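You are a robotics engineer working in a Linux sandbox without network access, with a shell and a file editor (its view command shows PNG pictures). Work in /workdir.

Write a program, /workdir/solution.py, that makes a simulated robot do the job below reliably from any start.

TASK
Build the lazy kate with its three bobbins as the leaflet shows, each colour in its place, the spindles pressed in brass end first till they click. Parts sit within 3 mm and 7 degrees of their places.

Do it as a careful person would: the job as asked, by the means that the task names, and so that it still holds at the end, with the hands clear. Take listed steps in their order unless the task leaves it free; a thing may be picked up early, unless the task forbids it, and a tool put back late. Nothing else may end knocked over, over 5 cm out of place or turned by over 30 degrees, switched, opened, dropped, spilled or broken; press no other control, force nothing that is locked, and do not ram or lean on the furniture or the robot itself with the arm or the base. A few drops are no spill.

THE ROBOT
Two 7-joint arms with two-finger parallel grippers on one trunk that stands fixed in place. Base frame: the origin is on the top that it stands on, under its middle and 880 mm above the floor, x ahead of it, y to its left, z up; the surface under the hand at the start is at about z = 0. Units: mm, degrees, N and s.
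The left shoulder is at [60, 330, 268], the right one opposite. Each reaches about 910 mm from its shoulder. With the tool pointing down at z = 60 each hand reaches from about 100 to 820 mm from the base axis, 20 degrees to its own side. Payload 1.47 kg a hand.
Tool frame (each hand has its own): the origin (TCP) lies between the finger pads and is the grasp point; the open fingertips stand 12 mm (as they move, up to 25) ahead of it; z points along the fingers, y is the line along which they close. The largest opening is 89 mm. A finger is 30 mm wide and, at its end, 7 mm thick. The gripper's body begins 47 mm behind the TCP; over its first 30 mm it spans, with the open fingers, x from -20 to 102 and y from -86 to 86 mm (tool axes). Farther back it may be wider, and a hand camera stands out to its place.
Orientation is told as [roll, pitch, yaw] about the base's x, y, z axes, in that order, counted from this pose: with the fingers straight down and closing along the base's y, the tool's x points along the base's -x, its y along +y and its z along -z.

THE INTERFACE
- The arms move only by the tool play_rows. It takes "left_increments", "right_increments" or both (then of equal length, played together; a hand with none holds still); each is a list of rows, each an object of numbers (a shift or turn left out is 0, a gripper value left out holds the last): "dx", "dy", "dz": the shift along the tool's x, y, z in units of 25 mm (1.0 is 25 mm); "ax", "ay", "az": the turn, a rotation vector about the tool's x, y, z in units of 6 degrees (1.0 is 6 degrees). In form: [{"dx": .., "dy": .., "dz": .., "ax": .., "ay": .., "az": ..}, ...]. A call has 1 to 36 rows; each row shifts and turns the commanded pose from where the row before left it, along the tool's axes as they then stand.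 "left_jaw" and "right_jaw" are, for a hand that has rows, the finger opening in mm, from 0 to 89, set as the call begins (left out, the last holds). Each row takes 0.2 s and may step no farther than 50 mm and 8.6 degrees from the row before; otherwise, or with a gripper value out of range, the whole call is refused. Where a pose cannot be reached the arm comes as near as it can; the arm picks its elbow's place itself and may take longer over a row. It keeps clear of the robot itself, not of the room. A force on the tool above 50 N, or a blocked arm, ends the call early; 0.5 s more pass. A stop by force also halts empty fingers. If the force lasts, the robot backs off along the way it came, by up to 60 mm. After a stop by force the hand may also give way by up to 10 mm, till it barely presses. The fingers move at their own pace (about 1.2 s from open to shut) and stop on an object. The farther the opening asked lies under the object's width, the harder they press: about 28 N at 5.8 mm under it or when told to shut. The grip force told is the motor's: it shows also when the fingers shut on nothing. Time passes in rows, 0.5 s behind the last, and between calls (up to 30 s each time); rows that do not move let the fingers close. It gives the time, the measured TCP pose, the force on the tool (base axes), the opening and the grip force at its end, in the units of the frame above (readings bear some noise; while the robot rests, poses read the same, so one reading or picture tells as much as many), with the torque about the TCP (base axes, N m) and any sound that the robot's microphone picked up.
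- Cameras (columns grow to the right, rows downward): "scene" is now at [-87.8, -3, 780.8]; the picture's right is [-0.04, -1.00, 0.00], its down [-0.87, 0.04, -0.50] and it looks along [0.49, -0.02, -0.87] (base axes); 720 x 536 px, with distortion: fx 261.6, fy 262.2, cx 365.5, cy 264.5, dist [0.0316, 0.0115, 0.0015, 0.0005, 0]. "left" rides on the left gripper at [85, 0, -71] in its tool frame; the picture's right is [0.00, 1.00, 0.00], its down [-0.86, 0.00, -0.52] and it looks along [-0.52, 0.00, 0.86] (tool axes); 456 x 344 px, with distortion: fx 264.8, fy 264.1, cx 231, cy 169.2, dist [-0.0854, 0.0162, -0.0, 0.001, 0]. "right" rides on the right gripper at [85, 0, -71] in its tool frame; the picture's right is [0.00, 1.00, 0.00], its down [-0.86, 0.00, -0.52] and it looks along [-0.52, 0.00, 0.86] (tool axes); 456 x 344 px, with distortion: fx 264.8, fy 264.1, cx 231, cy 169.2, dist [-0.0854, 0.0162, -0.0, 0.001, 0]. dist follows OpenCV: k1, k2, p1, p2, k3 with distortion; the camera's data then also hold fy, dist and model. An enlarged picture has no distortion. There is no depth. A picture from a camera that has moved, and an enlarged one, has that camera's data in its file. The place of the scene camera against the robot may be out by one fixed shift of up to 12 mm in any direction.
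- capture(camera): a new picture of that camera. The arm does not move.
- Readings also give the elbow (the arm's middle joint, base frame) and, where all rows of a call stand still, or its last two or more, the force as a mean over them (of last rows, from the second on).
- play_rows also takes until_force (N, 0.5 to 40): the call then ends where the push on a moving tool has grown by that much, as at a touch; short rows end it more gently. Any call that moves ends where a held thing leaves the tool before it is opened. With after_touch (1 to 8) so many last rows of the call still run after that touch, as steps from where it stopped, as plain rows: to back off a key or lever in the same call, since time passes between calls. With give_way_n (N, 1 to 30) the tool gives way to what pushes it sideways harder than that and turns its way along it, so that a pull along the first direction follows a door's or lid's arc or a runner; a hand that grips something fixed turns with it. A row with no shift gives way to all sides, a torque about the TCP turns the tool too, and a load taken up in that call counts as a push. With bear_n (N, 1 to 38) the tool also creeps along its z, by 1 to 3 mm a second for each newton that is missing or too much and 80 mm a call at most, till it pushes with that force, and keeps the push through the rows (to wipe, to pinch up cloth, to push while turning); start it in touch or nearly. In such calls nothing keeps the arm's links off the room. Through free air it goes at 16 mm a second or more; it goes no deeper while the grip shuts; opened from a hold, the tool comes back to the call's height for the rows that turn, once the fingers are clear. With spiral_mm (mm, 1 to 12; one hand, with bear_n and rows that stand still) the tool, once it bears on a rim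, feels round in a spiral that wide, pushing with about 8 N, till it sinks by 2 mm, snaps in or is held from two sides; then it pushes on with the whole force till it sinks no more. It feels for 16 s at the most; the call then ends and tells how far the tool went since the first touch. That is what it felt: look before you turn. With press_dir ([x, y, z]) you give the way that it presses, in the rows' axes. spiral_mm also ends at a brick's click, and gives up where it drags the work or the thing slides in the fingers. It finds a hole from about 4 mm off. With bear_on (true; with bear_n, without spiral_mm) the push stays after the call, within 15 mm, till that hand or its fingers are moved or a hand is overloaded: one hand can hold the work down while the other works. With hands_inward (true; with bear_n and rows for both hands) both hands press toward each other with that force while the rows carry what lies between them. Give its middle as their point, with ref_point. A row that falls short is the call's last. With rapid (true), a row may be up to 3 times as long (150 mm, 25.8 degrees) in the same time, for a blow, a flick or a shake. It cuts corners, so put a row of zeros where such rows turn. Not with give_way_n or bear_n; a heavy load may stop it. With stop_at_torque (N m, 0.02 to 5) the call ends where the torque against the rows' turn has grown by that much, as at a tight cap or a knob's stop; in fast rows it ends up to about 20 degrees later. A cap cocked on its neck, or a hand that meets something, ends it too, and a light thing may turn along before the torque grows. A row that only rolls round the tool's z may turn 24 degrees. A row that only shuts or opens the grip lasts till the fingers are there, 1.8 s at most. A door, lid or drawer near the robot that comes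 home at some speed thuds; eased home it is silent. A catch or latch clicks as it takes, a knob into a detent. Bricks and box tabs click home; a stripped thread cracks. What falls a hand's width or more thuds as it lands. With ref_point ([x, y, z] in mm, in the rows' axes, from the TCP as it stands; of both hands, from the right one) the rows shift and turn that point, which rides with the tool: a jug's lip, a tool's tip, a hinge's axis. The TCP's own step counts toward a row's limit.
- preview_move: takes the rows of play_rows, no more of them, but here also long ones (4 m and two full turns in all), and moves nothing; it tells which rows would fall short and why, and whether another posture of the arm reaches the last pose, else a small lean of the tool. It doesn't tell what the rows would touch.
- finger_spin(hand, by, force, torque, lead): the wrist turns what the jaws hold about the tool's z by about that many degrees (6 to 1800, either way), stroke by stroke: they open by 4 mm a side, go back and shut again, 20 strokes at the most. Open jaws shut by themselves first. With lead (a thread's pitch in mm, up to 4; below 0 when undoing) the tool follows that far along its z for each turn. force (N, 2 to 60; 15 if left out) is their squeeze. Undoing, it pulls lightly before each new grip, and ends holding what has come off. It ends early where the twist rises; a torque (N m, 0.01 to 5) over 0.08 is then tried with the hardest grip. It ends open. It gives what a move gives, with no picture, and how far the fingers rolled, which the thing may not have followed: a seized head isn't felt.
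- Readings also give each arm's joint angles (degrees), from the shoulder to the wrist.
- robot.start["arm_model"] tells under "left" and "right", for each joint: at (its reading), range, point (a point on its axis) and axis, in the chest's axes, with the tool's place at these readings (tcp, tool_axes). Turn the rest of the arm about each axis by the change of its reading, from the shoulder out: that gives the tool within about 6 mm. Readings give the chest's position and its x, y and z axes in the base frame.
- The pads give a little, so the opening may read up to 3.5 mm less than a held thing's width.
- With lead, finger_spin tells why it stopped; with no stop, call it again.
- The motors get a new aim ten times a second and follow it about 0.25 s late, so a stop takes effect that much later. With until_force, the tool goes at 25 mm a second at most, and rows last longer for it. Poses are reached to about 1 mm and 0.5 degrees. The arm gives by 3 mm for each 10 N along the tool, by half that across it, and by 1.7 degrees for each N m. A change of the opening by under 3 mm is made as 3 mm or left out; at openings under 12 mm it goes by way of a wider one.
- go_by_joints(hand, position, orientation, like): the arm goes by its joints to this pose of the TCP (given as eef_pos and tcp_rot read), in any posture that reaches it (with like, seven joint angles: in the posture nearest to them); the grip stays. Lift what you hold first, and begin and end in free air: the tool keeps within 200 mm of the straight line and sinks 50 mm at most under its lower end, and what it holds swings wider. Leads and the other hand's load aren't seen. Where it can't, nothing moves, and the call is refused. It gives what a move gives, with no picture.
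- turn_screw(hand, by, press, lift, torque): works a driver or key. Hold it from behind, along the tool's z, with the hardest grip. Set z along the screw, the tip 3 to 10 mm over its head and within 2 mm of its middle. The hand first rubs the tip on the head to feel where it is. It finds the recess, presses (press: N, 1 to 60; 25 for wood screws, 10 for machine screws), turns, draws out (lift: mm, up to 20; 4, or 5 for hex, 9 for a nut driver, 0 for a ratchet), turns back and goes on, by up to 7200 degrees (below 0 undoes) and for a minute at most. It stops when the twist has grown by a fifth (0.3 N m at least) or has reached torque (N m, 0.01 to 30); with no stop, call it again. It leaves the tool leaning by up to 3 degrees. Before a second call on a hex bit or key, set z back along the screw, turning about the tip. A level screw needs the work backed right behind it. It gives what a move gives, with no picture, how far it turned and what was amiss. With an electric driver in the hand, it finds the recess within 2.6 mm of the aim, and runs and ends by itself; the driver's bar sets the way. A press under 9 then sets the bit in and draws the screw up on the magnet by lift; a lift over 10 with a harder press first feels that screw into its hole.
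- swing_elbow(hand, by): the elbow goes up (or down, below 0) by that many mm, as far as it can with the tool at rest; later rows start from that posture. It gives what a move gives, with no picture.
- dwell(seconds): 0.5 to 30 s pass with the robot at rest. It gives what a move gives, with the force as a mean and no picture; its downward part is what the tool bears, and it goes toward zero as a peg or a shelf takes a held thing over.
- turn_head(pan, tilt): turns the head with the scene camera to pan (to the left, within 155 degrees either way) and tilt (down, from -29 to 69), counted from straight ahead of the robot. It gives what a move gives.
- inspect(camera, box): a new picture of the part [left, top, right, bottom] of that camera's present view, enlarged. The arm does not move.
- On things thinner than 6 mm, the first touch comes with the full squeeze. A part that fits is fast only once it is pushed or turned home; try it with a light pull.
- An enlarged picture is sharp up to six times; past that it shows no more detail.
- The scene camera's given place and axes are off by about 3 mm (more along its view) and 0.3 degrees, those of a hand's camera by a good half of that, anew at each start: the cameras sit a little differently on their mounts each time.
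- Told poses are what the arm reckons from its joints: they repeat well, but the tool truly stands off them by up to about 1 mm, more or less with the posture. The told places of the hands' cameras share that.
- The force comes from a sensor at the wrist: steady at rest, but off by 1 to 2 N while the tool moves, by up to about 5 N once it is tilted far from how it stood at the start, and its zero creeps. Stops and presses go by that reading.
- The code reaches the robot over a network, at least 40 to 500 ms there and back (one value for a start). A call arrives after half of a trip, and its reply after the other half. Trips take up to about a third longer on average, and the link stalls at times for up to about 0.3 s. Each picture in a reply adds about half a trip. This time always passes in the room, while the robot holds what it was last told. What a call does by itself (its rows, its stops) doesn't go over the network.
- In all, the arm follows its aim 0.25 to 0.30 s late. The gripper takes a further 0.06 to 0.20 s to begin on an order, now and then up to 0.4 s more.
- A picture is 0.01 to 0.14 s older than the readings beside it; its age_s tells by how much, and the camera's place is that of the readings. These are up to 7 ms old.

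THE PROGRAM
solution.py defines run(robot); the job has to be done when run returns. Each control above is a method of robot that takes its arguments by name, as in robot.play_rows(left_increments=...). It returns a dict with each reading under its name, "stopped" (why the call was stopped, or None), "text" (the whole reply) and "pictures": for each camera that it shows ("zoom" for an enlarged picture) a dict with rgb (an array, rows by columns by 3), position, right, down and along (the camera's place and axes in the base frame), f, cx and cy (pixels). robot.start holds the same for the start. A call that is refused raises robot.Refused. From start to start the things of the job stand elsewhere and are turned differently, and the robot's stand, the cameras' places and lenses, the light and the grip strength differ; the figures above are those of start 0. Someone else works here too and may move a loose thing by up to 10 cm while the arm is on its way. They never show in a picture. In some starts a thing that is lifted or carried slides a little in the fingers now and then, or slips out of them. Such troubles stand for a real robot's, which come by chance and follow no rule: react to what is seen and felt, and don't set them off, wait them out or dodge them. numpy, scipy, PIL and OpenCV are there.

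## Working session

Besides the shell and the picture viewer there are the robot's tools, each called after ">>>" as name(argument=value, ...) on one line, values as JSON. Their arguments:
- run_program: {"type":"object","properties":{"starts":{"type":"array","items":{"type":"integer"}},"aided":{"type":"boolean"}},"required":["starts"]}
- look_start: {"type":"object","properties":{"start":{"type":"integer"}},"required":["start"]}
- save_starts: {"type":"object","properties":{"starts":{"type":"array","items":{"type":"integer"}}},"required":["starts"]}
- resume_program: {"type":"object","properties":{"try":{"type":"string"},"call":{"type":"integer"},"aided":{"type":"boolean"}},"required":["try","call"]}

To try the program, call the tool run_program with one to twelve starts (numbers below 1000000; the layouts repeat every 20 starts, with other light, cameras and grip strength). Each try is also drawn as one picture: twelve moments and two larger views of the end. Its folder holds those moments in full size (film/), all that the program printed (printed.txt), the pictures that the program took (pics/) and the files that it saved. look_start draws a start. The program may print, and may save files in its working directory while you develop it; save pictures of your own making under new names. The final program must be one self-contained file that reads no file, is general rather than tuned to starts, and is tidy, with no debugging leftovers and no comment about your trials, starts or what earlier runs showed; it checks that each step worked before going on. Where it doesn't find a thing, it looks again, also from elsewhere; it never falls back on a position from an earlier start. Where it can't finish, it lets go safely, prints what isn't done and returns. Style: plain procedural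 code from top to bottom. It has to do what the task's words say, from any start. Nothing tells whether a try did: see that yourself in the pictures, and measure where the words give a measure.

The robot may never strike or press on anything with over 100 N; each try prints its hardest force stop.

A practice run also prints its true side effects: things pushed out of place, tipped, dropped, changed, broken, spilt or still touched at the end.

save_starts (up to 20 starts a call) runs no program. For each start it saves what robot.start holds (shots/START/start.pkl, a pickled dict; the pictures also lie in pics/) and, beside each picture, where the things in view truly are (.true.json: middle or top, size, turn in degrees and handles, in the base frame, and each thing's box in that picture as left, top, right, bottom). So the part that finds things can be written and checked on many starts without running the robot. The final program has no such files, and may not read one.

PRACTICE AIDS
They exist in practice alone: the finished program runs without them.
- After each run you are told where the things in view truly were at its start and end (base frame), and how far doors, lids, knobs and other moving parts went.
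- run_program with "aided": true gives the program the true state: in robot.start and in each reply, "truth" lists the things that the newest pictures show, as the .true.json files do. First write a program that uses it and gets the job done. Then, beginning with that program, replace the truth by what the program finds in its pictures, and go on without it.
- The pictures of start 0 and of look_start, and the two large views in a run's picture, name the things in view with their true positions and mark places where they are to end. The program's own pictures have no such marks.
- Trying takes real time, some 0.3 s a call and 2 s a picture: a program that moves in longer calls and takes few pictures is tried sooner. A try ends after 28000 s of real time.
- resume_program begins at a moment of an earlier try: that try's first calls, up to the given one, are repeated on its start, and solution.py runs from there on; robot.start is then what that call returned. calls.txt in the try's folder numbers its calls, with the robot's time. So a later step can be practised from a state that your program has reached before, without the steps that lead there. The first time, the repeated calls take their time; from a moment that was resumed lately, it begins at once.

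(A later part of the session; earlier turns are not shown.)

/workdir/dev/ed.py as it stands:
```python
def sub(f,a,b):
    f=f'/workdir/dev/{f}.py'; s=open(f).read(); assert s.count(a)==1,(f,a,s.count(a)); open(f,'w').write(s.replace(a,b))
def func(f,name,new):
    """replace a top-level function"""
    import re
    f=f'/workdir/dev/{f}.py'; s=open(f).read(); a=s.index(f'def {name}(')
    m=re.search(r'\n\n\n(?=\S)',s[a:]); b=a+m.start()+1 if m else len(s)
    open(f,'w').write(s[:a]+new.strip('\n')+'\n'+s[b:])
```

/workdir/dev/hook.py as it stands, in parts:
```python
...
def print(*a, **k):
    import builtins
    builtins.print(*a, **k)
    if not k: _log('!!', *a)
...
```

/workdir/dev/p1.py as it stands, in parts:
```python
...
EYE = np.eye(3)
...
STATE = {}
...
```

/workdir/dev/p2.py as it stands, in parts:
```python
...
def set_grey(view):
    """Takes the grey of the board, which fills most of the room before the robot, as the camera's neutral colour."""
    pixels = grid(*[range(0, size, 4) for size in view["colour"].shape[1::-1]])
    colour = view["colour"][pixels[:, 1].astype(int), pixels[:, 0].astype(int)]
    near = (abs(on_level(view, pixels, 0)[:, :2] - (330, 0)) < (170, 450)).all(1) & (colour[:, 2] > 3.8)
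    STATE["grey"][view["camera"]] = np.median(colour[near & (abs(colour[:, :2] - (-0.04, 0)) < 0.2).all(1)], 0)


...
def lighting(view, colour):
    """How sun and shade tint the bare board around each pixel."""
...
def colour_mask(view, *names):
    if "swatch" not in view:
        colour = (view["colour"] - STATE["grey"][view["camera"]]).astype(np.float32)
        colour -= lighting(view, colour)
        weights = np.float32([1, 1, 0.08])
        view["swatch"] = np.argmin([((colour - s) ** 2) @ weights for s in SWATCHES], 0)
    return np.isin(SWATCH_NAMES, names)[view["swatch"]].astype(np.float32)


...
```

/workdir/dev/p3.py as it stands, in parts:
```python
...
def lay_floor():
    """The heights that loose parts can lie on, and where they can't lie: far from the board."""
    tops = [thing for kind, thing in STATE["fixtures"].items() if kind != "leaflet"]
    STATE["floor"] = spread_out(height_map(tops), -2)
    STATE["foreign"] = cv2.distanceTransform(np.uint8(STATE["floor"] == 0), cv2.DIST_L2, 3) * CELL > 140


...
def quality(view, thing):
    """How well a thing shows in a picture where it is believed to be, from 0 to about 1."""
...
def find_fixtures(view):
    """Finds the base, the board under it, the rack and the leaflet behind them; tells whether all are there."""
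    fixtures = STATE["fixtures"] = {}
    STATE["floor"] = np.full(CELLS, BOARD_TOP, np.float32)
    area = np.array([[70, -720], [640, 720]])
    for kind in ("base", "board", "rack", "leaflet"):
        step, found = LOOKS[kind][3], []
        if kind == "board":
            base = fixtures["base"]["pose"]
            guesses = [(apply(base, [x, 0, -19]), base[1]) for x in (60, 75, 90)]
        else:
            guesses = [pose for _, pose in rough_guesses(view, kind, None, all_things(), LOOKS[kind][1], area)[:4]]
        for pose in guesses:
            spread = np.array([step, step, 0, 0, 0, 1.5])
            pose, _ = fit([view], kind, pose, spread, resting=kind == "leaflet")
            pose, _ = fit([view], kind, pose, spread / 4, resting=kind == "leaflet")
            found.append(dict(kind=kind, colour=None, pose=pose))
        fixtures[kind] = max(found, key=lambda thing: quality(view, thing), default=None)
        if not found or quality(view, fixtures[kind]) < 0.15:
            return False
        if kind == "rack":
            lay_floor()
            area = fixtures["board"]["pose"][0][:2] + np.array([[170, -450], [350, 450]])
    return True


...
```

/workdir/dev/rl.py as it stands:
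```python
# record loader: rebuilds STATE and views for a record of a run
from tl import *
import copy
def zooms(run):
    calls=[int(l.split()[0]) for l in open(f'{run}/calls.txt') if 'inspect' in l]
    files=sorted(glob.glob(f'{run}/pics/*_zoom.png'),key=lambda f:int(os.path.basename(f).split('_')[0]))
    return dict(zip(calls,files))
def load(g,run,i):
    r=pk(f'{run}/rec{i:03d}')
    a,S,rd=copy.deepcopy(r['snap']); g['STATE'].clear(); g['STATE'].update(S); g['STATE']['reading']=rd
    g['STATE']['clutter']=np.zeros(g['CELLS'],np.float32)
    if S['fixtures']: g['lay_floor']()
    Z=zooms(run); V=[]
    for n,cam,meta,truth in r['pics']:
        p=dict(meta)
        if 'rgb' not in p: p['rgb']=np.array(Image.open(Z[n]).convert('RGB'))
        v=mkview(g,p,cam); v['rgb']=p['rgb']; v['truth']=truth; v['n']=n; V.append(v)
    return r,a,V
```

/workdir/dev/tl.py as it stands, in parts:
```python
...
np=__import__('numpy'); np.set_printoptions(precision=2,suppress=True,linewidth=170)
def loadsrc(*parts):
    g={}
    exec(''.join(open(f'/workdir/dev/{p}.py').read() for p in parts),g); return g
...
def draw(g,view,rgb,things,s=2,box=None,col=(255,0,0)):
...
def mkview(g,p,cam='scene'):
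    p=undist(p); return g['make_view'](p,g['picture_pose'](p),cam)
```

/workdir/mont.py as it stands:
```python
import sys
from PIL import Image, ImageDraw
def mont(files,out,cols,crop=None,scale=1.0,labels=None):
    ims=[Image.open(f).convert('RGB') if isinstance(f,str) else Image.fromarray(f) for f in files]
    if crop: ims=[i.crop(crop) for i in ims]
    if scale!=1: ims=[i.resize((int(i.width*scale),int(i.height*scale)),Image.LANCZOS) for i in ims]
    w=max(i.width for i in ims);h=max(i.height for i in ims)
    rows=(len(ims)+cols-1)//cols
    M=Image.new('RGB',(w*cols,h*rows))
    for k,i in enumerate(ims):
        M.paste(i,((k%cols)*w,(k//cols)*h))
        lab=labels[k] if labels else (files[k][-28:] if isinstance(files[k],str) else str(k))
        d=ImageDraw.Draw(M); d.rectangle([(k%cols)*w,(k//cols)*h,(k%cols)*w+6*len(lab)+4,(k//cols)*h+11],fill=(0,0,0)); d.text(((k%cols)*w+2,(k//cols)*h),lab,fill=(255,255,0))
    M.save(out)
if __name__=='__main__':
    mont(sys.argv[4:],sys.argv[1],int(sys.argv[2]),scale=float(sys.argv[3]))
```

>>> run_program(starts=[171,172,173,174,176,177,178,179], aided=true)

```text
start 171: the program ran to its end; ended at 125 s after 106 calls; force stops 0; side effects: none; picture: runs/022_start171/film.png
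truly, at the start (base frame, mm): felt brake pad middle [414.0, 383.0, 16.0], turned 11.0 degrees; bobbin pulley middle [366.0, 221.0, 20.0], turned 18.0 degrees; bobbin core middle [315.0, 397.0, 52.0], turned -24.0 degrees; bobbin end disc middle [300.0, -450.0, 18.0], turned 141.0 degrees; spindle knob middle [226.0, 166.0, 26.0], turned -127.0 degrees; felt brake pad middle [319.0, -347.0, 16.0], turned -133.0 degrees; bobbin pulley middle [334.0, 318.0, 20.0], turned -96.0 degrees; bobbin core middle [520.0, 104.0, 10.0], turned -82.0 degrees; bobbin end disc middle [413.0, -427.0, 18.0], turned 176.0 degrees; spindle knob middle [337.0, -166.0, 26.0], turned 31.0 degrees; felt brake pad middle [366.0, 10.0, 16.0], turned -128.0 degrees; bobbin pulley middle [368.0, 112.0, 20.0], turned 133.0 degrees; bobbin core middle [433.0, 320.0, 52.0], turned 104.0 degrees; bobbin end disc middle [331.0, -279.0, 18.0], turned 79.0 degrees; spindle knob middle [232.0, -204.0, 26.0], turned 57.0 degrees; top bar middle [435.0, -15.0, 17.0], turned -90.0 degrees
truly, at the end (base frame, mm): felt brake pad middle [414.0, 383.0, 16.0], turned 11.0 degrees; bobbin pulley middle [366.0, 221.0, 20.0], turned 18.0 degrees; bobbin core middle [315.0, 397.0, 52.0], turned -24.0 degrees; bobbin end disc middle [300.0, -450.0, 18.0], turned 141.0 degrees; spindle knob middle [238.0, 179.0, 26.0], turned -108.0 degrees; felt brake pad middle [319.0, -347.0, 16.0], turned -133.0 degrees; bobbin pulley middle [334.0, 318.0, 20.0], turned -96.0 degrees; bobbin core middle [520.0, 104.0, 10.0], turned -82.0 degrees; bobbin end disc middle [413.0, -427.0, 18.0], turned 176.0 degrees; spindle knob middle [337.0, -166.0, 26.0], turned 31.0 degrees; felt brake pad middle [366.0, 10.0, 16.0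], turned -128.0 degrees; bobbin pulley middle [368.0, 112.0, 20.0], turned 133.0 degrees; bobbin core middle [433.0, 320.0, 52.0], turned 104.0 degrees; bobbin end disc middle [331.0, -279.0, 18.0], turned 79.0 degrees; spindle knob middle [232.0, -204.0, 26.0], turned 57.0 degrees; top bar middle [435.0, -15.0, 17.0], turned -90.0 degrees
the spindle slipped out of the fingers
the spindle isn't in its place
the hand finds no room or doesn't reach
the hand finds no room or doesn't reach
the hand finds no room or doesn't reach
the hand finds no room or doesn't reach
the hand finds no room or doesn't reach
the hand finds no room or doesn't reach
the hand finds no room or doesn't reach
the hand finds no room or doesn't reach
Not built in: spindle, spindle, spindle, pad, pad, pad, teal pulley, orange pulley, purple pulley, teal core, orange core, purple core, teal disc, orange disc, purple disc, bar, knob, knob, knob, post

start 172: the program ran to its end; ended at 17 s after 18 calls; force stops 0; side effects: none; picture: runs/022_start172/film.png
truly, at the start (base frame, mm): felt brake pad middle [365.0, 15.0, 16.0], turned -90.0 degrees; bobbin pulley middle [398.0, 198.0, 20.0], turned 79.0 degrees; bobbin core middle [287.0, 322.0, 52.0], turned -81.0 degrees; bobbin end disc middle [290.0, -489.0, 18.0], turned -43.0 degrees; spindle knob middle [183.0, 82.0, 26.0], turned 103.0 degrees; felt brake pad middle [288.0, 166.0, 16.0], turned 105.0 degrees; bobbin pulley middle [383.0, 305.0, 20.0], turned 8.0 degrees; bobbin core middle [350.0, -171.0, 52.0], turned 173.0 degrees; bobbin end disc middle [209.0, -287.0, 18.0], turned -93.0 degrees; spindle knob middle [395.0, -190.0, 26.0], turned -11.0 degrees; felt brake pad middle [387.0, -40.0, 16.0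], turned 48.0 degrees; bobbin pulley middle [385.0, 101.0, 20.0], turned -36.0 degrees; bobbin core middle [273.0, 265.0, 52.0], turned 167.0 degrees; bobbin end disc middle [341.0, -270.0, 18.0], turned -30.0 degrees; spindle knob middle [270.0, -299.0, 26.0], turned -113.0 degrees; top bar middle [435.0, -65.0, 17.0], turned -90.0 degrees
truly, at the end (base frame, mm): felt brake pad middle [365.0, 15.0, 16.0], turned -90.0 degrees; bobbin pulley middle [398.0, 198.0, 20.0], turned 79.0 degrees; bobbin core middle [287.0, 322.0, 52.0], turned -81.0 degrees; bobbin end disc middle [290.0, -489.0, 18.0], turned -43.0 degrees; spindle knob middle [183.0, 82.0, 26.0], turned 103.0 degrees; felt brake pad middle [288.0, 166.0, 16.0], turned 105.0 degrees; bobbin pulley middle [383.0, 305.0, 20.0], turned 8.0 degrees; bobbin core middle [350.0, -171.0, 52.0], turned 173.0 degrees; bobbin end disc middle [209.0, -287.0, 18.0], turned -93.0 degrees; spindle knob middle [395.0, -190.0, 26.0], turned -11.0 degrees; felt brake pad middle [387.0, -40.0, 16.0], turned 48.0 degrees; bobbin pulley middle [385.0, 101.0, 20.0], turned -36.0 degrees; bobbin core middle [273.0, 265.0, 52.0], turned 167.0 degrees; bobbin end disc middle [341.0, -270.0, 18.0], turned -30.0 degrees; spindle knob middle [270.0, -299.0, 26.0], turned -113.0 degrees; top bar middle [435.0, -65.0, 17.0], turned -90.0 degrees
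the base, the rack or the leaflet isn't to be seen
Not built in: all

start 173: the program ran to its end; ended at 19 s after 17 calls; force stops 0; side effects: none; picture: runs/022_start173/film.png
truly, at the start (base frame, mm): felt brake pad middle [427.0, 91.0, 16.0], turned -32.0 degrees; bobbin pulley middle [304.0, 211.0, 20.0], turned 21.0 degrees; bobbin core middle [358.0, 276.0, 52.0], turned 60.0 degrees; bobbin end disc middle [300.0, -394.0, 18.0], turned -62.0 degrees; spindle knob middle [415.0, 353.0, 26.0], turned -49.0 degrees; felt brake pad middle [384.0, 165.0, 16.0], turned 90.0 degrees; bobbin pulley middle [296.0, 321.0, 20.0], turned 10.0 degrees; bobbin core middle [397.0, 453.0, 10.0], turned -8.0 degrees; bobbin end disc middle [355.0, -313.0, 18.0], turned -90.0 degrees; spindle knob middle [416.0, -440.0, 26.0], turned -144.0 degrees; felt brake pad middle [340.0, 111.0, 16.0], turned 8.0 degrees; bobbin pulley middle [188.0, 151.0, 20.0], turned 61.0 degrees; bobbin core middle [375.0, 217.0, 52.0], turned 19.0 degrees; bobbin end disc middle [222.0, -239.0, 18.0], turned -89.0 degrees; spindle knob middle [344.0, -209.0, 26.0], turned -148.0 degrees; top bar middle [432.0, -65.0, 17.0], turned 94.0 degrees
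truly, at the end (base frame, mm): felt brake pad middle [427.0, 91.0, 16.0], turned -32.0 degrees; bobbin pulley middle [304.0, 211.0, 20.0], turned 21.0 degrees; bobbin core middle [358.0, 276.0, 52.0], turned 60.0 degrees; bobbin end disc middle [300.0, -394.0, 18.0], turned -62.0 degrees; spindle knob middle [415.0, 353.0, 26.0], turned -49.0 degrees; felt brake pad middle [384.0, 165.0, 16.0], turned 90.0 degrees; bobbin pulley middle [296.0, 321.0, 20.0], turned 10.0 degrees; bobbin core middle [397.0, 453.0, 10.0], turned -8.0 degrees; bobbin end disc middle [355.0, -313.0, 18.0], turned -90.0 degrees; spindle knob middle [416.0, -440.0, 26.0], turned -144.0 degrees; felt brake pad middle [340.0, 111.0, 16.0], turned 8.0 degrees; bobbin pulley middle [188.0, 151.0, 20.0], turned 61.0 degrees; bobbin core middle [375.0, 217.0, 52.0], turned 19.0 degrees; bobbin end disc middle [222.0, -239.0, 18.0], turned -89.0 degrees; spindle knob middle [344.0, -209.0, 26.0], turned -148.0 degrees; top bar middle [432.0, -65.0, 17.0], turned 94.0 degrees
the base, the rack or the leaflet isn't to be seen
Not built in: all

start 174: the program ran to its end; ended at 696 s after 174 calls; force stops 2, the hardest at 55 N; side effects: none; picture: runs/022_start174/film.png
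truly, at the start (base frame, mm): felt brake pad middle [402.0, 47.0, 16.0], turned -60.0 degrees; bobbin pulley middle [355.0, 193.0, 20.0], turned -90.0 degrees; bobbin core middle [452.0, 310.0, 52.0], turned 104.0 degrees; bobbin end disc middle [330.0, -436.0, 18.0], turned 101.0 degrees; spindle knob middle [294.0, 222.0, 26.0], turned 22.0 degrees; felt brake pad middle [277.0, 117.0, 16.0], turned 102.0 degrees; bobbin pulley middle [335.0, 318.0, 20.0], turned 8.0 degrees; bobbin core middle [519.0, 92.0, 10.0], turned 90.0 degrees; bobbin end disc middle [426.0, -471.0, 18.0], turned 33.0 degrees; spindle knob middle [289.0, -288.0, 26.0], turned -43.0 degrees; felt brake pad middle [358.0, -78.0, 16.0], turned -60.0 degrees; bobbin pulley middle [201.0, 121.0, 20.0], turned -27.0 degrees; bobbin core middle [360.0, -9.0, 52.0], turned -132.0 degrees; bobbin end disc middle [355.0, -275.0, 18.0], turned -90.0 degrees; spindle knob middle [223.0, -280.0, 26.0], turned -40.0 degrees; top bar middle [414.0, -119.0, 17.0], turned 85.0 degrees
truly, at the end (base frame, mm): felt brake pad middle [408.0, 59.0, 16.0], turned -59.0 degrees; bobbin pulley middle [359.0, 204.0, 20.0], turned -89.0 degrees; bobbin core middle [454.0, 323.0, 52.0], turned 105.0 degrees; bobbin end disc middle [342.0, -425.0, 18.0], turned 101.0 degrees; spindle knob middle [297.0, 233.0, 26.0], turned 22.0 degrees; felt brake pad middle [282.0, 128.0, 16.0], turned 103.0 degrees; bobbin pulley middle [337.0, 329.0, 20.0], turned 9.0 degrees; bobbin core middle [519.0, 92.0, 10.0], turned 90.0 degrees; bobbin end disc middle [437.0, -461.0, 18.0], turned 34.0 degrees; spindle knob middle [300.0, -277.0, 26.0], turned -42.0 degrees; felt brake pad middle [366.0, -66.0, 16.0], turned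 -60.0 degrees; bobbin pulley middle [206.0, 130.0, 20.0], turned -26.0 degrees; bobbin core middle [367.0, 3.0, 52.0], turned -132.0 degrees; bobbin end disc middle [365.0, -265.0, 18.0], turned -89.0 degrees; spindle knob middle [234.0, -270.0, 26.0], turned -39.0 degrees; top bar middle [422.0, -107.0, 17.0], turned 86.0 degrees
the right hand was stopped on its way
the right hand was stopped on its way
the spindle isn't where it was
the spindle isn't where it was
the spindle isn't where it was
the spindle isn't where it was
the spindle isn't where it was
the spindle isn't where it was
the spindle isn't where it was
Not built in: spindle, spindle, spindle, pad, pad, pad, teal pulley, orange pulley, purple pulley, teal core, orange core, purple core, teal disc, orange disc, purple disc, bar, knob, knob, knob, post

start 176: the program ran to its end; ended at 333 s after 125 calls; force stops 1, the hardest at 54 N; side effects: none; picture: runs/022_start176/film.png
truly, at the start (base frame, mm): felt brake pad middle [370.0, -137.0, 16.0], turned 106.0 degrees; bobbin pulley middle [266.0, 262.0, 20.0], turned -84.0 degrees; bobbin core middle [299.0, 317.0, 52.0], turned -81.0 degrees; spindle knob middle [225.0, 85.0, 26.0], turned 62.0 degrees; felt brake pad middle [365.0, -50.0, 16.0], turned -90.0 degrees; bobbin pulley middle [413.0, 270.0, 20.0], turned -50.0 degrees; bobbin core middle [278.0, 188.0, 52.0], turned -36.0 degrees; bobbin end disc middle [372.0, -301.0, 18.0], turned -94.0 degrees; spindle knob middle [422.0, -207.0, 26.0], turned -107.0 degrees; felt brake pad middle [199.0, -294.0, 16.0], turned 156.0 degrees; bobbin pulley middle [381.0, 364.0, 17.0], turned 13.0 degrees; bobbin core middle [388.0, 25.0, 52.0], turned 58.0 degrees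; bobbin end disc middle [272.0, -262.0, 18.0], turned -138.0 degrees; spindle knob middle [392.0, -425.0, 26.0], turned -64.0 degrees; top bar middle [435.0, -65.0, 17.0], turned -90.0 degrees; yarn guide post middle [435.0, -390.0, 74.0], turned -90.0 degrees
truly, at the end (base frame, mm): felt brake pad middle [377.0, -126.0, 16.0], turned 106.0 degrees; bobbin pulley middle [268.0, 272.0, 20.0], turned -84.0 degrees; bobbin core middle [300.0, 328.0, 52.0], turned -80.0 degrees; bobbin end disc middle [303.0, -491.0, 18.0], turned 157.0 degrees; spindle knob middle [229.0, 95.0, 26.0], turned 63.0 degrees; felt brake pad middle [371.0, -39.0, 16.0], turned -89.0 degrees; bobbin pulley middle [415.0, 282.0, 20.0], turned -50.0 degrees; bobbin core middle [281.0, 198.0, 52.0], turned -36.0 degrees; bobbin end disc middle [380.0, -290.0, 18.0], turned -93.0 degrees; spindle knob middle [336.0, -305.0, 26.0], turned -71.0 degrees; felt brake pad middle [208.0, -284.0, 16.0], turned 156.0 degrees; bobbin pulley middle [382.0, 376.0, 17.0], turned 15.0 degrees; bobbin core middle [393.0, 37.0, 52.0], turned 58.0 degrees; bobbin end disc middle [280.0, -252.0, 18.0], turned -138.0 degrees; spindle knob middle [402.0, -413.0, 26.0], turned -64.0 degrees; top bar middle [441.0, -53.0, 17.0], turned -89.0 degrees
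the fingers didn't get the knob
the fingers didn't get the knob
a knob was in the way and is laid aside
the knob slipped out of the fingers
the spindle isn't where it was
the spindle isn't where it was
the right hand was stopped on its way
the hand finds no room or doesn't reach
the hand finds no room or doesn't reach
the hand finds no room or doesn't reach
Not built in: spindle, spindle, spindle, pad, pad, pad, teal pulley, orange pulley, purple pulley, teal core, orange core, purple core, teal disc, orange disc, purple disc, bar, knob, knob, knob, post

start 177: the program ran to its end; ended at 17 s after 17 calls; force stops 0; side effects: none; picture: runs/022_start177/film.png
truly, at the start (base frame, mm): felt brake pad middle [356.0, 248.0, 16.0], turned -134.0 degrees; bobbin pulley middle [272.0, 301.0, 20.0], turned 139.0 degrees; bobbin core middle [513.0, 136.0, 10.0], turned 90.0 degrees; bobbin end disc middle [278.0, -400.0, 18.0], turned 38.0 degrees; spindle knob middle [236.0, 118.0, 26.0], turned 176.0 degrees; felt brake pad middle [350.0, -35.0, 16.0], turned 43.0 degrees; bobbin pulley middle [362.0, 162.0, 20.0], turned 22.0 degrees; bobbin core middle [428.0, 173.0, 52.0], turned -136.0 degrees; bobbin end disc middle [381.0, -304.0, 18.0], turned -98.0 degrees; spindle knob middle [220.0, -245.0, 26.0], turned -144.0 degrees; felt brake pad middle [369.0, -184.0, 16.0], turned -144.0 degrees; bobbin pulley middle [271.0, 179.0, 20.0], turned -84.0 degrees; bobbin core middle [448.0, 328.0, 52.0], turned -154.0 degrees; bobbin end disc middle [296.0, -285.0, 18.0], turned 110.0 degrees; spindle knob middle [214.0, -200.0, 26.0], turned -17.0 degrees; top bar middle [435.0, -15.0, 17.0], turned -90.0 degrees
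truly, at the end (base frame, mm): felt brake pad middle [356.0, 248.0, 16.0], turned -134.0 degrees; bobbin pulley middle [272.0, 301.0, 20.0], turned 139.0 degrees; bobbin core middle [513.0, 136.0, 10.0], turned 90.0 degrees; bobbin end disc middle [278.0, -400.0, 18.0], turned 38.0 degrees; spindle knob middle [236.0, 118.0, 26.0], turned 176.0 degrees; felt brake pad middle [350.0, -35.0, 16.0], turned 43.0 degrees; bobbin pulley middle [362.0, 162.0, 20.0], turned 22.0 degrees; bobbin core middle [428.0, 173.0, 52.0], turned -136.0 degrees; bobbin end disc middle [381.0, -304.0, 18.0], turned -98.0 degrees; spindle knob middle [220.0, -245.0, 26.0], turned -144.0 degrees; felt brake pad middle [369.0, -184.0, 16.0], turned -144.0 degrees; bobbin pulley middle [271.0, 179.0, 20.0], turned -84.0 degrees; bobbin core middle [448.0, 328.0, 52.0], turned -154.0 degrees; bobbin end disc middle [296.0, -285.0, 18.0], turned 110.0 degrees; spindle knob middle [214.0, -200.0, 26.0], turned -17.0 degrees; top bar middle [435.0, -15.0, 17.0], turned -90.0 degrees
the base, the rack or the leaflet isn't to be seen
Not built in: all

start 178: the program ran to its end; ended at 763 s after 418 calls; force stops 0; side effects: none; picture: runs/022_start178/film.png
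truly, at the start (base frame, mm): felt brake pad middle [352.0, 132.0, 16.0], turned -48.0 degrees; bobbin pulley middle [226.0, 251.0, 20.0], turned 167.0 degrees; bobbin core middle [425.0, 450.0, 52.0], turned -148.0 degrees; bobbin end disc middle [372.0, -317.0, 18.0], turned 5.0 degrees; spindle knob middle [299.0, 293.0, 26.0], turned 106.0 degrees; felt brake pad middle [349.0, 66.0, 16.0], turned -173.0 degrees; bobbin pulley middle [305.0, 436.0, 20.0], turned -77.0 degrees; bobbin core middle [436.0, 406.0, 52.0], turned 171.0 degrees; bobbin end disc middle [355.0, -213.0, 18.0], turned -90.0 degrees; spindle knob middle [367.0, -69.0, 26.0], turned 145.0 degrees; felt brake pad middle [276.0, -204.0, 16.0], turned -86.0 degrees; bobbin pulley middle [388.0, 276.0, 20.0], turned -55.0 degrees; bobbin core middle [269.0, 341.0, 52.0], turned 39.0 degrees; bobbin end disc middle [341.0, -141.0, 18.0], turned 1.0 degrees; spindle knob middle [242.0, -138.0, 26.0], turned 158.0 degrees; top bar middle [435.0, 85.0, 17.0], turned -90.0 degrees
truly, at the end (base frame, mm): felt brake pad middle [352.0, 132.0, 16.0], turned -48.0 degrees; bobbin pulley middle [226.0, 251.0, 20.0], turned 167.0 degrees; bobbin core middle [425.0, 450.0, 52.0], turned -148.0 degrees; bobbin end disc middle [372.0, -317.0, 18.0], turned 5.0 degrees; spindle knob middle [299.0, 293.0, 26.0], turned 106.0 degrees; felt brake pad middle [349.0, 66.0, 16.0], turned -173.0 degrees; bobbin pulley middle [305.0, 436.0, 20.0], turned -77.0 degrees; bobbin core middle [436.0, 406.0, 52.0], turned 171.0 degrees; bobbin end disc middle [355.0, -213.0, 18.0], turned -90.0 degrees; spindle knob middle [367.0, -69.0, 26.0], turned 145.0 degrees; felt brake pad middle [276.0, -204.0, 16.0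], turned -86.0 degrees; bobbin pulley middle [388.0, 276.0, 20.0], turned -55.0 degrees; bobbin core middle [269.0, 341.0, 52.0], turned 39.0 degrees; bobbin end disc middle [341.0, -141.0, 18.0], turned 1.0 degrees; spindle knob middle [242.0, -138.0, 26.0], turned 158.0 degrees; top bar middle [435.0, 85.0, 17.0], turned -90.0 degrees
the spindle slipped out of the fingers
the spindle isn't in its place
the spindle slipped out of the fingers
the spindle isn't in its place
the spindle isn't where it was
the spindle isn't where it was
the spindle doesn't go in
the spindle isn't where it was
the spindle isn't where it was
no spindle is to be found
no spindle is to be found

start 179: the program ran to its end; ended at 411 s after 234 calls; force stops 0; side effects: none; picture: runs/022_start179/film.png
truly, at the start (base frame, mm): felt brake pad middle [289.0, 232.0, 16.0], turned -120.0 degrees; bobbin pulley middle [277.0, 316.0, 20.0], turned 13.0 degrees; bobbin core middle [224.0, 157.0, 52.0], turned 103.0 degrees; bobbin end disc middle [269.0, -422.0, 18.0], turned 125.0 degrees; spindle knob middle [340.0, 66.0, 26.0], turned 24.0 degrees; felt brake pad middle [382.0, 13.0, 16.0], turned -50.0 degrees; bobbin pulley middle [367.0, 181.0, 20.0], turned -3.0 degrees; bobbin core middle [417.0, 256.0, 52.0], turned 19.0 degrees; bobbin end disc middle [297.0, -301.0, 18.0], turned 139.0 degrees; spindle knob middle [374.0, -330.0, 26.0], turned 7.0 degrees; felt brake pad middle [356.0, -142.0, 16.0], turned -1.0 degrees; bobbin pulley middle [398.0, 411.0, 18.0], turned 178.0 degrees; bobbin core middle [402.0, 480.0, 10.0], turned -176.0 degrees; bobbin end disc middle [208.0, -220.0, 18.0], turned 85.0 degrees; spindle knob middle [406.0, -206.0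, 26.0], turned -1.0 degrees; top bar middle [435.0, -15.0, 17.0], turned -90.0 degrees
truly, at the end (base frame, mm): felt brake pad middle [289.0, 232.0, 16.0], turned -120.0 degrees; bobbin pulley middle [277.0, 316.0, 20.0], turned 13.0 degrees; bobbin core middle [224.0, 157.0, 52.0], turned 103.0 degrees; bobbin end disc middle [269.0, -422.0, 18.0], turned 125.0 degrees; spindle knob middle [340.0, 66.0, 26.0], turned 24.0 degrees; felt brake pad middle [382.0, 13.0, 16.0], turned -50.0 degrees; bobbin pulley middle [367.0, 181.0, 20.0], turned -3.0 degrees; bobbin core middle [417.0, 256.0, 52.0], turned 19.0 degrees; bobbin end disc middle [297.0, -301.0, 18.0], turned 139.0 degrees; spindle knob middle [374.0, -330.0, 26.0], turned 7.0 degrees; felt brake pad middle [356.0, -142.0, 16.0], turned -1.0 degrees; bobbin pulley middle [398.0, 411.0, 18.0], turned 178.0 degrees; bobbin core middle [402.0, 480.0, 10.0], turned -176.0 degrees; bobbin end disc middle [208.0, -220.0, 18.0], turned 85.0 degrees; spindle knob middle [357.0, -212.0, 26.0], turned 116.0 degrees; top bar middle [435.0, -15.0, 17.0], turned -90.0 degrees
the spindle slipped out of the fingers
the spindle isn't in its place
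the spindle slipped out of the fingers
the spindle isn't in its place
the spindle isn't where it was
the fingers didn't get the spindle
the spindle isn't where it was
the spindle isn't where it was
a knob was in the way and is laid aside
the knob slipped out of the fingers
there is no room to grip the spindle
there is no room to grip the spindle
there is no room to grip the spindle
there is no room to grip the spindle
there is no room to grip the spindle
there is no room to grip the spindle
Not built in: spindle, pad, pad, pad, teal pulley, orange pulley, purple pulley, teal core, orange core, purple core, teal disc, orange disc, purple disc, bar, knob, knob, knob, post
```

```bash
cd /workdir/dev && cat tl.py && ls ../runs/022_start172 ../runs/022_start172/pics && head -30 ../runs/022_start174/log.txt | cut -c1-220 | tail -22
```

```text
import sys,pickle,glob,time,json,os
from PIL import Image
sys.path.insert(0,'/workdir')
from mont import mont
np=__import__('numpy'); np.set_printoptions(precision=2,suppress=True,linewidth=170)
def loadsrc(*parts):
    g={}
    exec(''.join(open(f'/workdir/dev/{p}.py').read() for p in parts),g); return g
def pk(f): return pickle.load(open(f if f.endswith('.pkl') else f+'.pkl','rb'))
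def undist(p):
    import cv2
    if 'dist' not in p: return p
    K=np.array([[p['f'],0,p['cx']],[0,p['fy'],p['cy']],[0,0,1]]);K2=K.copy();K2[1,1]=K[0,0]
    q={k:v for k,v in p.items() if k!='dist'}; q['rgb']=cv2.undistort(p['rgb'],K,np.array(p['dist'],float),None,K2); return q
def draw(g,view,rgb,things,s=2,box=None,col=(255,0,0)):
    import cv2
    im=cv2.resize(rgb,None,fx=s,fy=s,interpolation=cv2.INTER_CUBIC); P=[]
    for t in things:
        pts,_,ok=g['template'](view,t['kind'],t['pose']); px=(g['project'](view,g['apply'](t['pose'],pts))+.5)*s-.5; P.append(px)
        for u,v in px[ok]: cv2.circle(im,(int(round(u*8)),int(round(v*8))),8 if s>1 else 4,col,-1,cv2.LINE_AA,3)
    if box:
        P=np.vstack(P); c=(P.min(0)+P.max(0))/2; r=max((P.max(0)-P.min(0)).max()*.62,20)
        im=cv2.warpAffine(im,np.array([[1,0,r-c[0]],[0,1,r-c[1]]])*box/2/r,(box,box),flags=cv2.INTER_LINEAR)
    return im
def toolpose(g,d,h):
    from scipy.spatial.transform import Rotation as Rot
    return np.array(d['state'][h+'_eef_pos']),Rot.from_euler('xyz',d['state'][h+'_tcp_rot'],degrees=True).as_matrix()@np.diag([-1.,1,-1])

def mkview(g,p,cam='scene'):
    p=undist(p); return g['make_view'](p,g['picture_pose'](p),cam)
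../runs/022_start172:
calls.txt
film
film.png
log.txt
pics
printed.txt
rec000.pkl
solution.py

../runs/022_start172/pics:
000_left.json
000_left.png
000_right.json
000_right.png
000_scene.json
000_scene.png
001_left.json
001_left.png
004_right.json
004_right.png
008_scene.json
008_scene.png
009_zoom.json
009_zoom.png
011_scene.json
011_scene.png
012_zoom.json
012_zoom.png
014_scene.json
014_scene.png
015_zoom.json
015_zoom.png
017_scene.json
017_scene.png
018_zoom.json
018_zoom.png
019_zoom.json
019_zoom.png
   #12 t=17.1 l n=10 p=[246.8 -87.5 175.7] r=[0.1, 0.0, 159.8] F=[0.5, -0.3, -0.3] w=88.8 
   #14 t=19.5 l n=7 p=[247.  -87.9 296.1] r=[0.2, 0.1, 159.7] F=[0.1, -0.5, -0.4] w=88.8 
   #15 t=24.4 go_by_joints 
   #16 t=27.5 r n=12 p=[247.2 -87.4 173.6] r=[-0.3, 0.1, 0.0] F=[0.1, -0.1, 0.1] w=88.8 
   #18 t=30.6 r n=10 p=[247.7 -87.1 174.1] r=[-0.1, -0.2, -80.1] F=[0.0, 0.0, -0.1] w=88.8 
   #20 t=33.6 r n=10 p=[247.7 -87.3 174.1] r=[0.1, 0.1, -159.9] F=[-0.1, -0.3, 0.0] w=88.8 
   #22 t=36.0 r n=7 p=[246.9 -87.3 294.6] r=[0.0, 0.1, -159.7] F=[0.0, -0.2, 0.0] w=88.8 
   #23 t=40.6 go_by_joints 
learn_room[0] #0 (3.6s): ['teal', 'orange', 'purple'] base [244.4 -84.9  25. ] bias {'scene': array([-3.3,  2.4,  0. ]), 'left': array([-0.2, -0.3,  0. ]), 'right': array([0.2, 0.3, 0. ])} mount [array([-0.7, -0.8, -3.5]
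survey[1] #24 (41.4s): missing [('post', None)] odd core orange [517.8  91.4  10.9] tilt 90.0 q=0.65 | err [-1.2 -0.6  0.9] true tilt 90; spindle  [ 523.  -286.5    4. ] tilt 90.0 q=0.42; spindle  [ 511.1 -331.9   10. ] 
=== JOB spindle None [264.4   0.1 100. ] t=40.6 wall=116
first_in_reach[2] #27 (0.0s): right [ 457.2 -302.    37.9] lean,yaw [ 0. -0.  0.] -29 cost 37.2 open 24 rise None
   #29 t=76.4 r n=10 p=[ 454.  -312.3  125.3] r=[-1.4, 0.6, -29.9] F=[-14.1, -21.6, 21.6] w=28.5 
   #30 t=77.5 r n=1 p=[ 456.1 -312.3  125.1] r=[-1.1, 1.2, -29.8] F=[-3.8, -3.2, 6.9] w=38.8 stopped in row 1 (right hand): the force on the tool passed its limit  stops so far: 1, the hardest at 50 N
!! the right hand was stopped on its way
   #31 t=80.2 r n=10 p=[ 454.7 -310.5  294.4] r=[-0.7, 0.9, -29.6] F=[0.2, -0.2, -0.1] w=30.8  stops so far: 1, the hardest at 50 N
   #32 t=81.7 go_by_joints 
survey[2] #32 (41.9s): missing [('spindle', None), ('post', None)] odd core orange [517.8  91.4  10.9] tilt 90.0 q=0.65 | err [-1.2 -0.6  0.9] true tilt 90; spindle  [ 523.  -286.5    4. ] tilt 90.0 q=0.42; spindle  [ 51
first_in_reach[3] #35 (0.0s): right [ 457.2 -302.    37.9] lean,yaw [ 0. -0.  0.] -29 cost 62.2 open 24 rise None
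   #37 t=116.2 r n=10 p=[ 454.3 -311.8  124.9] r=[-1.5, 0.8, -29.7] F=[-14.8, -18.1, 23.4] w=28.5  stops so far: 1, the hardest at 50 N
   #38 t=117.2 r n=1 p=[ 456.2 -310.9  125.3] r=[-1.0, 1.1, -30.0] F=[-2.3, -1.2, 4.7] w=21.2 stopped in row 1 (right hand): the force on the tool passed its limit  stops so far: 2, the hardest at 55 N
!! the right hand was stopped on its way
```

```bash
cd /workdir/dev && cat > u17.py <<'E'
# offline find_fixtures on the first zoom of runs
from rl import *
g=loadsrc('p1','p2','p3','p4','p5'); globals().update(g); ims=[];L=[]
for pat in sys.argv[1:]:
 for run in sorted(glob.glob(f'/workdir/runs/{pat}')):
    fs=sorted(glob.glob(run+'/pics/*_zoom.png'))
    if not fs: continue
    p=json.load(open(fs[0][:-3]+'json')); p['rgb']=np.array(Image.open(fs[0]).convert('RGB'))
    STATE.clear(); cams=('left','right','scene')
    STATE.update(grey={},fixtures={},built=[],loose=[],mistaken=[],bias={c:np.zeros(3) for c in cams},mount_error={c:(np.zeros(3),EYE) for c in cams})
    v=mkview(g,p); set_grey(v); t0=time.time(); ok=find_fixtures(v); F=STATE['fixtures']; b=F['base']['pose'][0] if F.get('base') else 0
    print(run[-8:],ok,f'{time.time()-t0:.1f}s',*[f"{k} {(t['pose'][0]-b*(k!='base')).round().astype(int)} q{quality(v,t):.2f}" if t else f'{k} None' for k,t in F.items()],flush=True)
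    ims.append(draw(g,v,p['rgb'],[t for t in F.values() if t],s=1)); L.append(run[-8:])
mont(ims[:4],'/workdir/m1.png',2,labels=L[:4])
E
python3 u17.py '022*17[2346]' '022*17[1789]'
```

```text
start172 False 1.0s base [248 -83  25] q0.65 board [ 74  -2 -19] q0.64 rack None
start173 False 1.0s base [241 -28  25] q0.66 board [ 73   0 -19] q0.65 rack None
start174 True 1.5s base [248 -87  25] q0.68 board [ 73   0 -19] q0.69 rack [193 682  -3] q0.16 leaflet [ 313 -143  105] q0.53
start176 True 1.6s base [232 -80  25] q0.64 board [ 73   0 -19] q0.64 rack [ 318 -501   -3] q0.16 leaflet [ 312 -140  105] q0.44
start171 True 1.6s base [239 -31  25] q0.66 board [ 73   3 -19] q0.53 rack [ 188 -232   -3] q0.63 leaflet [ 316 -143  105] q0.51
start177 False 1.0s base [241 -38  25] q0.67 board [ 74   0 -19] q0.69 rack None
start178 True 1.4s base [244  54  25] q0.65 board [ 74  -1 -19] q0.65 rack [ 189 -233   -3] q0.52 leaflet [ 313 -142  105] q0.47
start179 True 1.4s base [239 -29  25] q0.68 board [ 73   0 -19] q0.69 rack [ 187 -235   -3] q0.34 leaflet [ 311 -144  105] q0.50
```

View /workdir/m1.png

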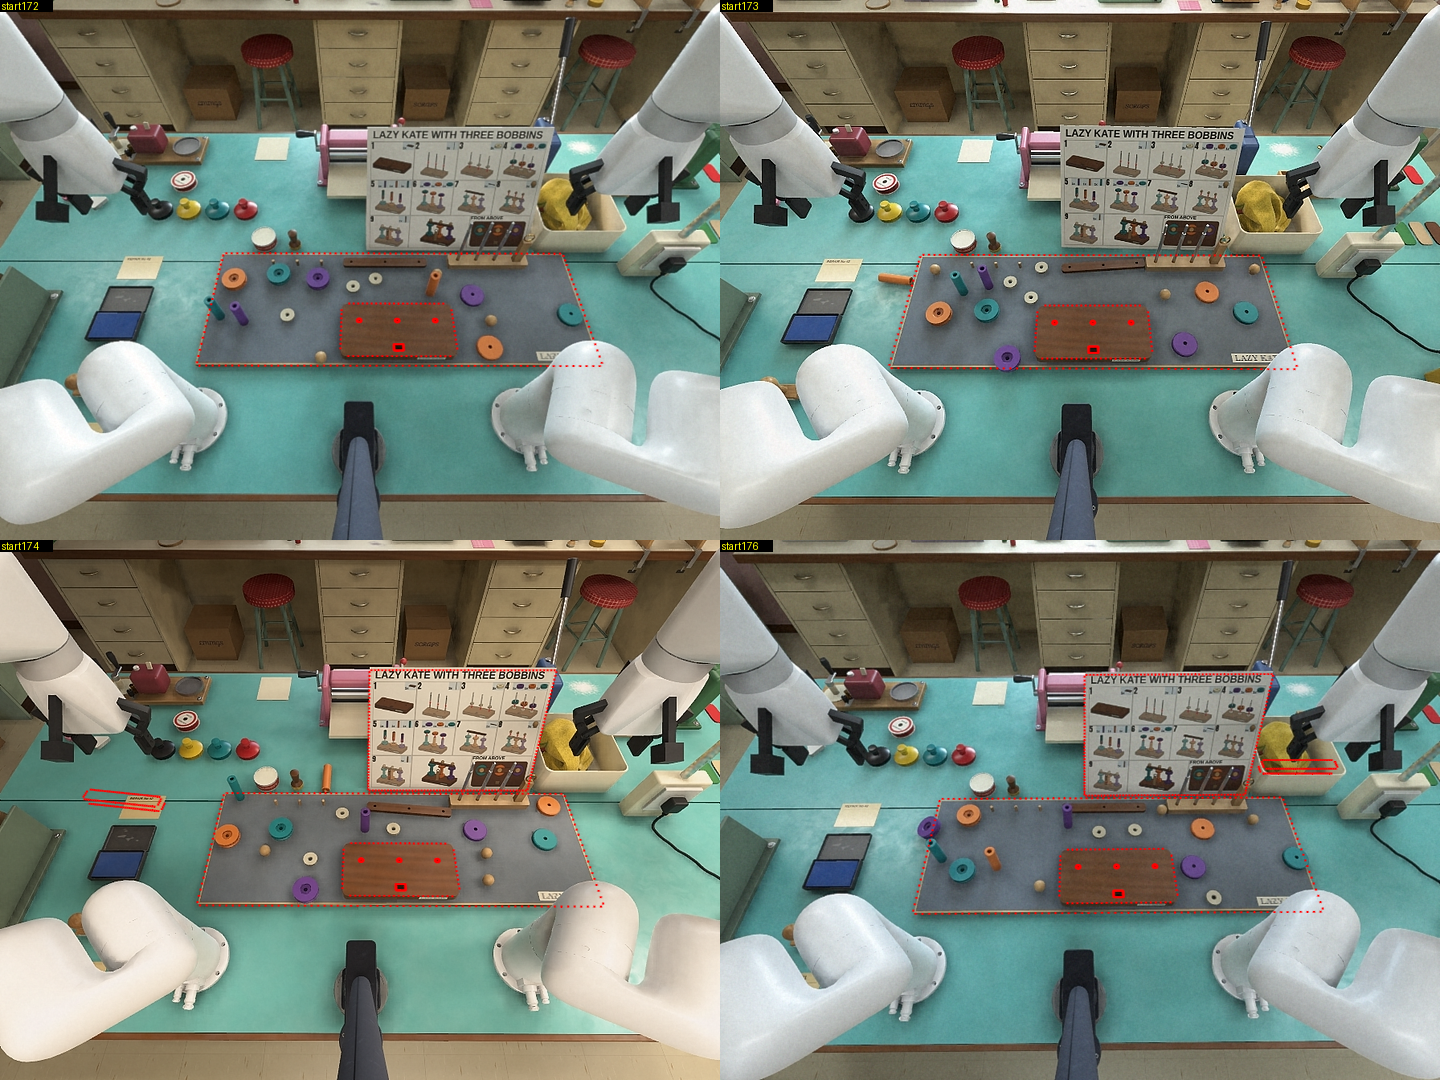

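```bash
cd /workdir/dev && python3 - <<'E'
from ed import *
sub('p2','''        colour -= lighting(view, colour)
''','''        if "leaflet" in STATE["fixtures"]:
            colour -= lighting(view, colour)
''')
sub('p3','''        if kind == "rack":
            lay_floor()
''','''        if kind == "board":
            area = fixtures["board"]["pose"][0][:2] + np.array([[-160, -440], [160, 440]])
        if kind == "rack":
            lay_floor()
''')
E
python3 u17.py '02*' '01[3478]*' | sed -e 's/  */ /g' -e 's/\[ /[/g'
```

```text
start140 True 1.1s base [243 -41 25] q0.63 board [74 1 -19] q0.68 rack [188 -232 -3] q0.63 leaflet [323 -134 105] q0.46
start147 True 1.0s base [249 -135 25] q0.67 board [73 -1 -19] q0.60 rack [187 -233 -3] q0.63 leaflet [312 -143 105] q0.43
start150 True 1.1s base [248 -30 25] q0.64 board [73 0 -19] q0.66 rack [186 -234 -3] q0.59 leaflet [310 -145 105] q0.45
start155 True 1.1s base [239 -35 25] q0.70 board [74 -3 -19] q0.64 rack [190 -235 -3] q0.61 leaflet [335 -135 105] q0.52
start161 True 1.0s base [239 -33 25] q0.64 board [73 0 -19] q0.74 rack [188 -234 -3] q0.54 leaflet [312 -143 105] q0.52
start162 True 1.1s base [239 -34 25] q0.69 board [73 -2 -19] q0.70 rack [188 -235 -3] q0.55 leaflet [312 -143 105] q0.49
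start163 True 1.0s base [239 -92 25] q0.68 board [74 -1 -19] q0.65 rack [190 -233 -3] q0.60 leaflet [327 -139 105] q0.54
start164 True 1.0s base [252 -31 25] q0.66 board [73 1 -19] q0.61 rack [189 -232 -3] q0.62 leaflet [321 -144 105] q0.47
start165 True 1.1s base [254 -32 25] q0.63 board [72 4 -19] q0.58 rack [187 -232 -3] q0.63 leaflet [314 -142 105] q0.47
start166 True 1.1s base [244 66 25] q0.65 board [74 -1 -19] q0.61 rack [191 -234 -3] q0.64 leaflet [332 -132 105] q0.54
start168 True 0.9s base [251 -26 25] q0.65 board [73 1 -19] q0.67 rack [188 -233 -3] q0.59 leaflet [320 -144 105] q0.48
start169 True 1.0s base [250 67 25] q0.68 board [74 -1 -19] q0.64 rack [190 -233 -3] q0.61 leaflet [323 -138 105] q0.51
start171 True 1.0s base [239 -31 25] q0.66 board [73 3 -19] q0.53 rack [188 -232 -3] q0.65 leaflet [316 -143 105] q0.51
start172 True 1.0s base [248 -83 25] q0.65 board [74 -2 -19] q0.64 rack [189 -234 -3] q0.58 leaflet [313 -143 105] q0.47
start173 True 1.1s base [241 -28 25] q0.66 board [73 0 -19] q0.65 rack [187 -233 -3] q0.58 leaflet [331 -133 105] q0.42
start174 True 1.1s base [248 -87 25] q0.68 board [73 0 -19] q0.69 rack [189 -235 -3] q0.61 leaflet [313 -143 105] q0.53
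start176 True 1.1s base [232 -80 25] q0.64 board [73 0 -19] q0.64 rack [190 -233 -3] q0.61 leaflet [312 -140 105] q0.44
start177 True 0.9s base [241 -38 25] q0.67 board [74 0 -19] q0.69 rack [190 -233 -3] q0.56 leaflet [314 -142 105] q0.50
start178 True 1.0s base [244 54 25] q0.65 board [74 -1 -19] q0.65 rack [189 -233 -3] q0.61 leaflet [313 -142 105] q0.47
start179 True 1.0s base [239 -29 25] q0.68 board [73 0 -19] q0.69 rack [187 -235 -3] q0.51 leaflet [311 -144 105] q0.50
_start41 False 0.1s base None
_start42 False 0.1s base None
_start41 False 0.1s base None
_start42 False 0.1s base None
_start43 False 0.1s base None
_start44 False 0.1s base None
start100 True 1.0s base [243 -28 25] q0.67 board [73 1 -19] q0.69 rack [188 -234 -3] q0.64 leaflet [313 -134 105] q0.51
start115 True 1.1s base [250 -39 25] q0.64 board [73 -1 -19] q0.68 rack [187 -233 -3] q0.61 leaflet [331 -133 105] q0.43
start120 True 1.0s base [241 -22 25] q0.67 board [74 -1 -19] q0.68 rack [190 -234 -3] q0.63 leaflet [315 -132 105] q0.55
start122 True 1.1s base [242 -41 25] q0.60 board [73 1 -19] q0.64 rack [186 -233 -3] q0.58 leaflet [319 -145 105] q0.48
start127 True 1.1s base [239 -143 25] q0.65 board [73 0 -19] q0.58 rack [188 -235 -3] q0.60 leaflet [312 -143 105] q0.44
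start135 True 1.0s base [248 -30 25] q0.70 board [74 -1 -19] q0.64 rack [190 -235 -3] q0.59 leaflet [335 -134 105] q0.53
```

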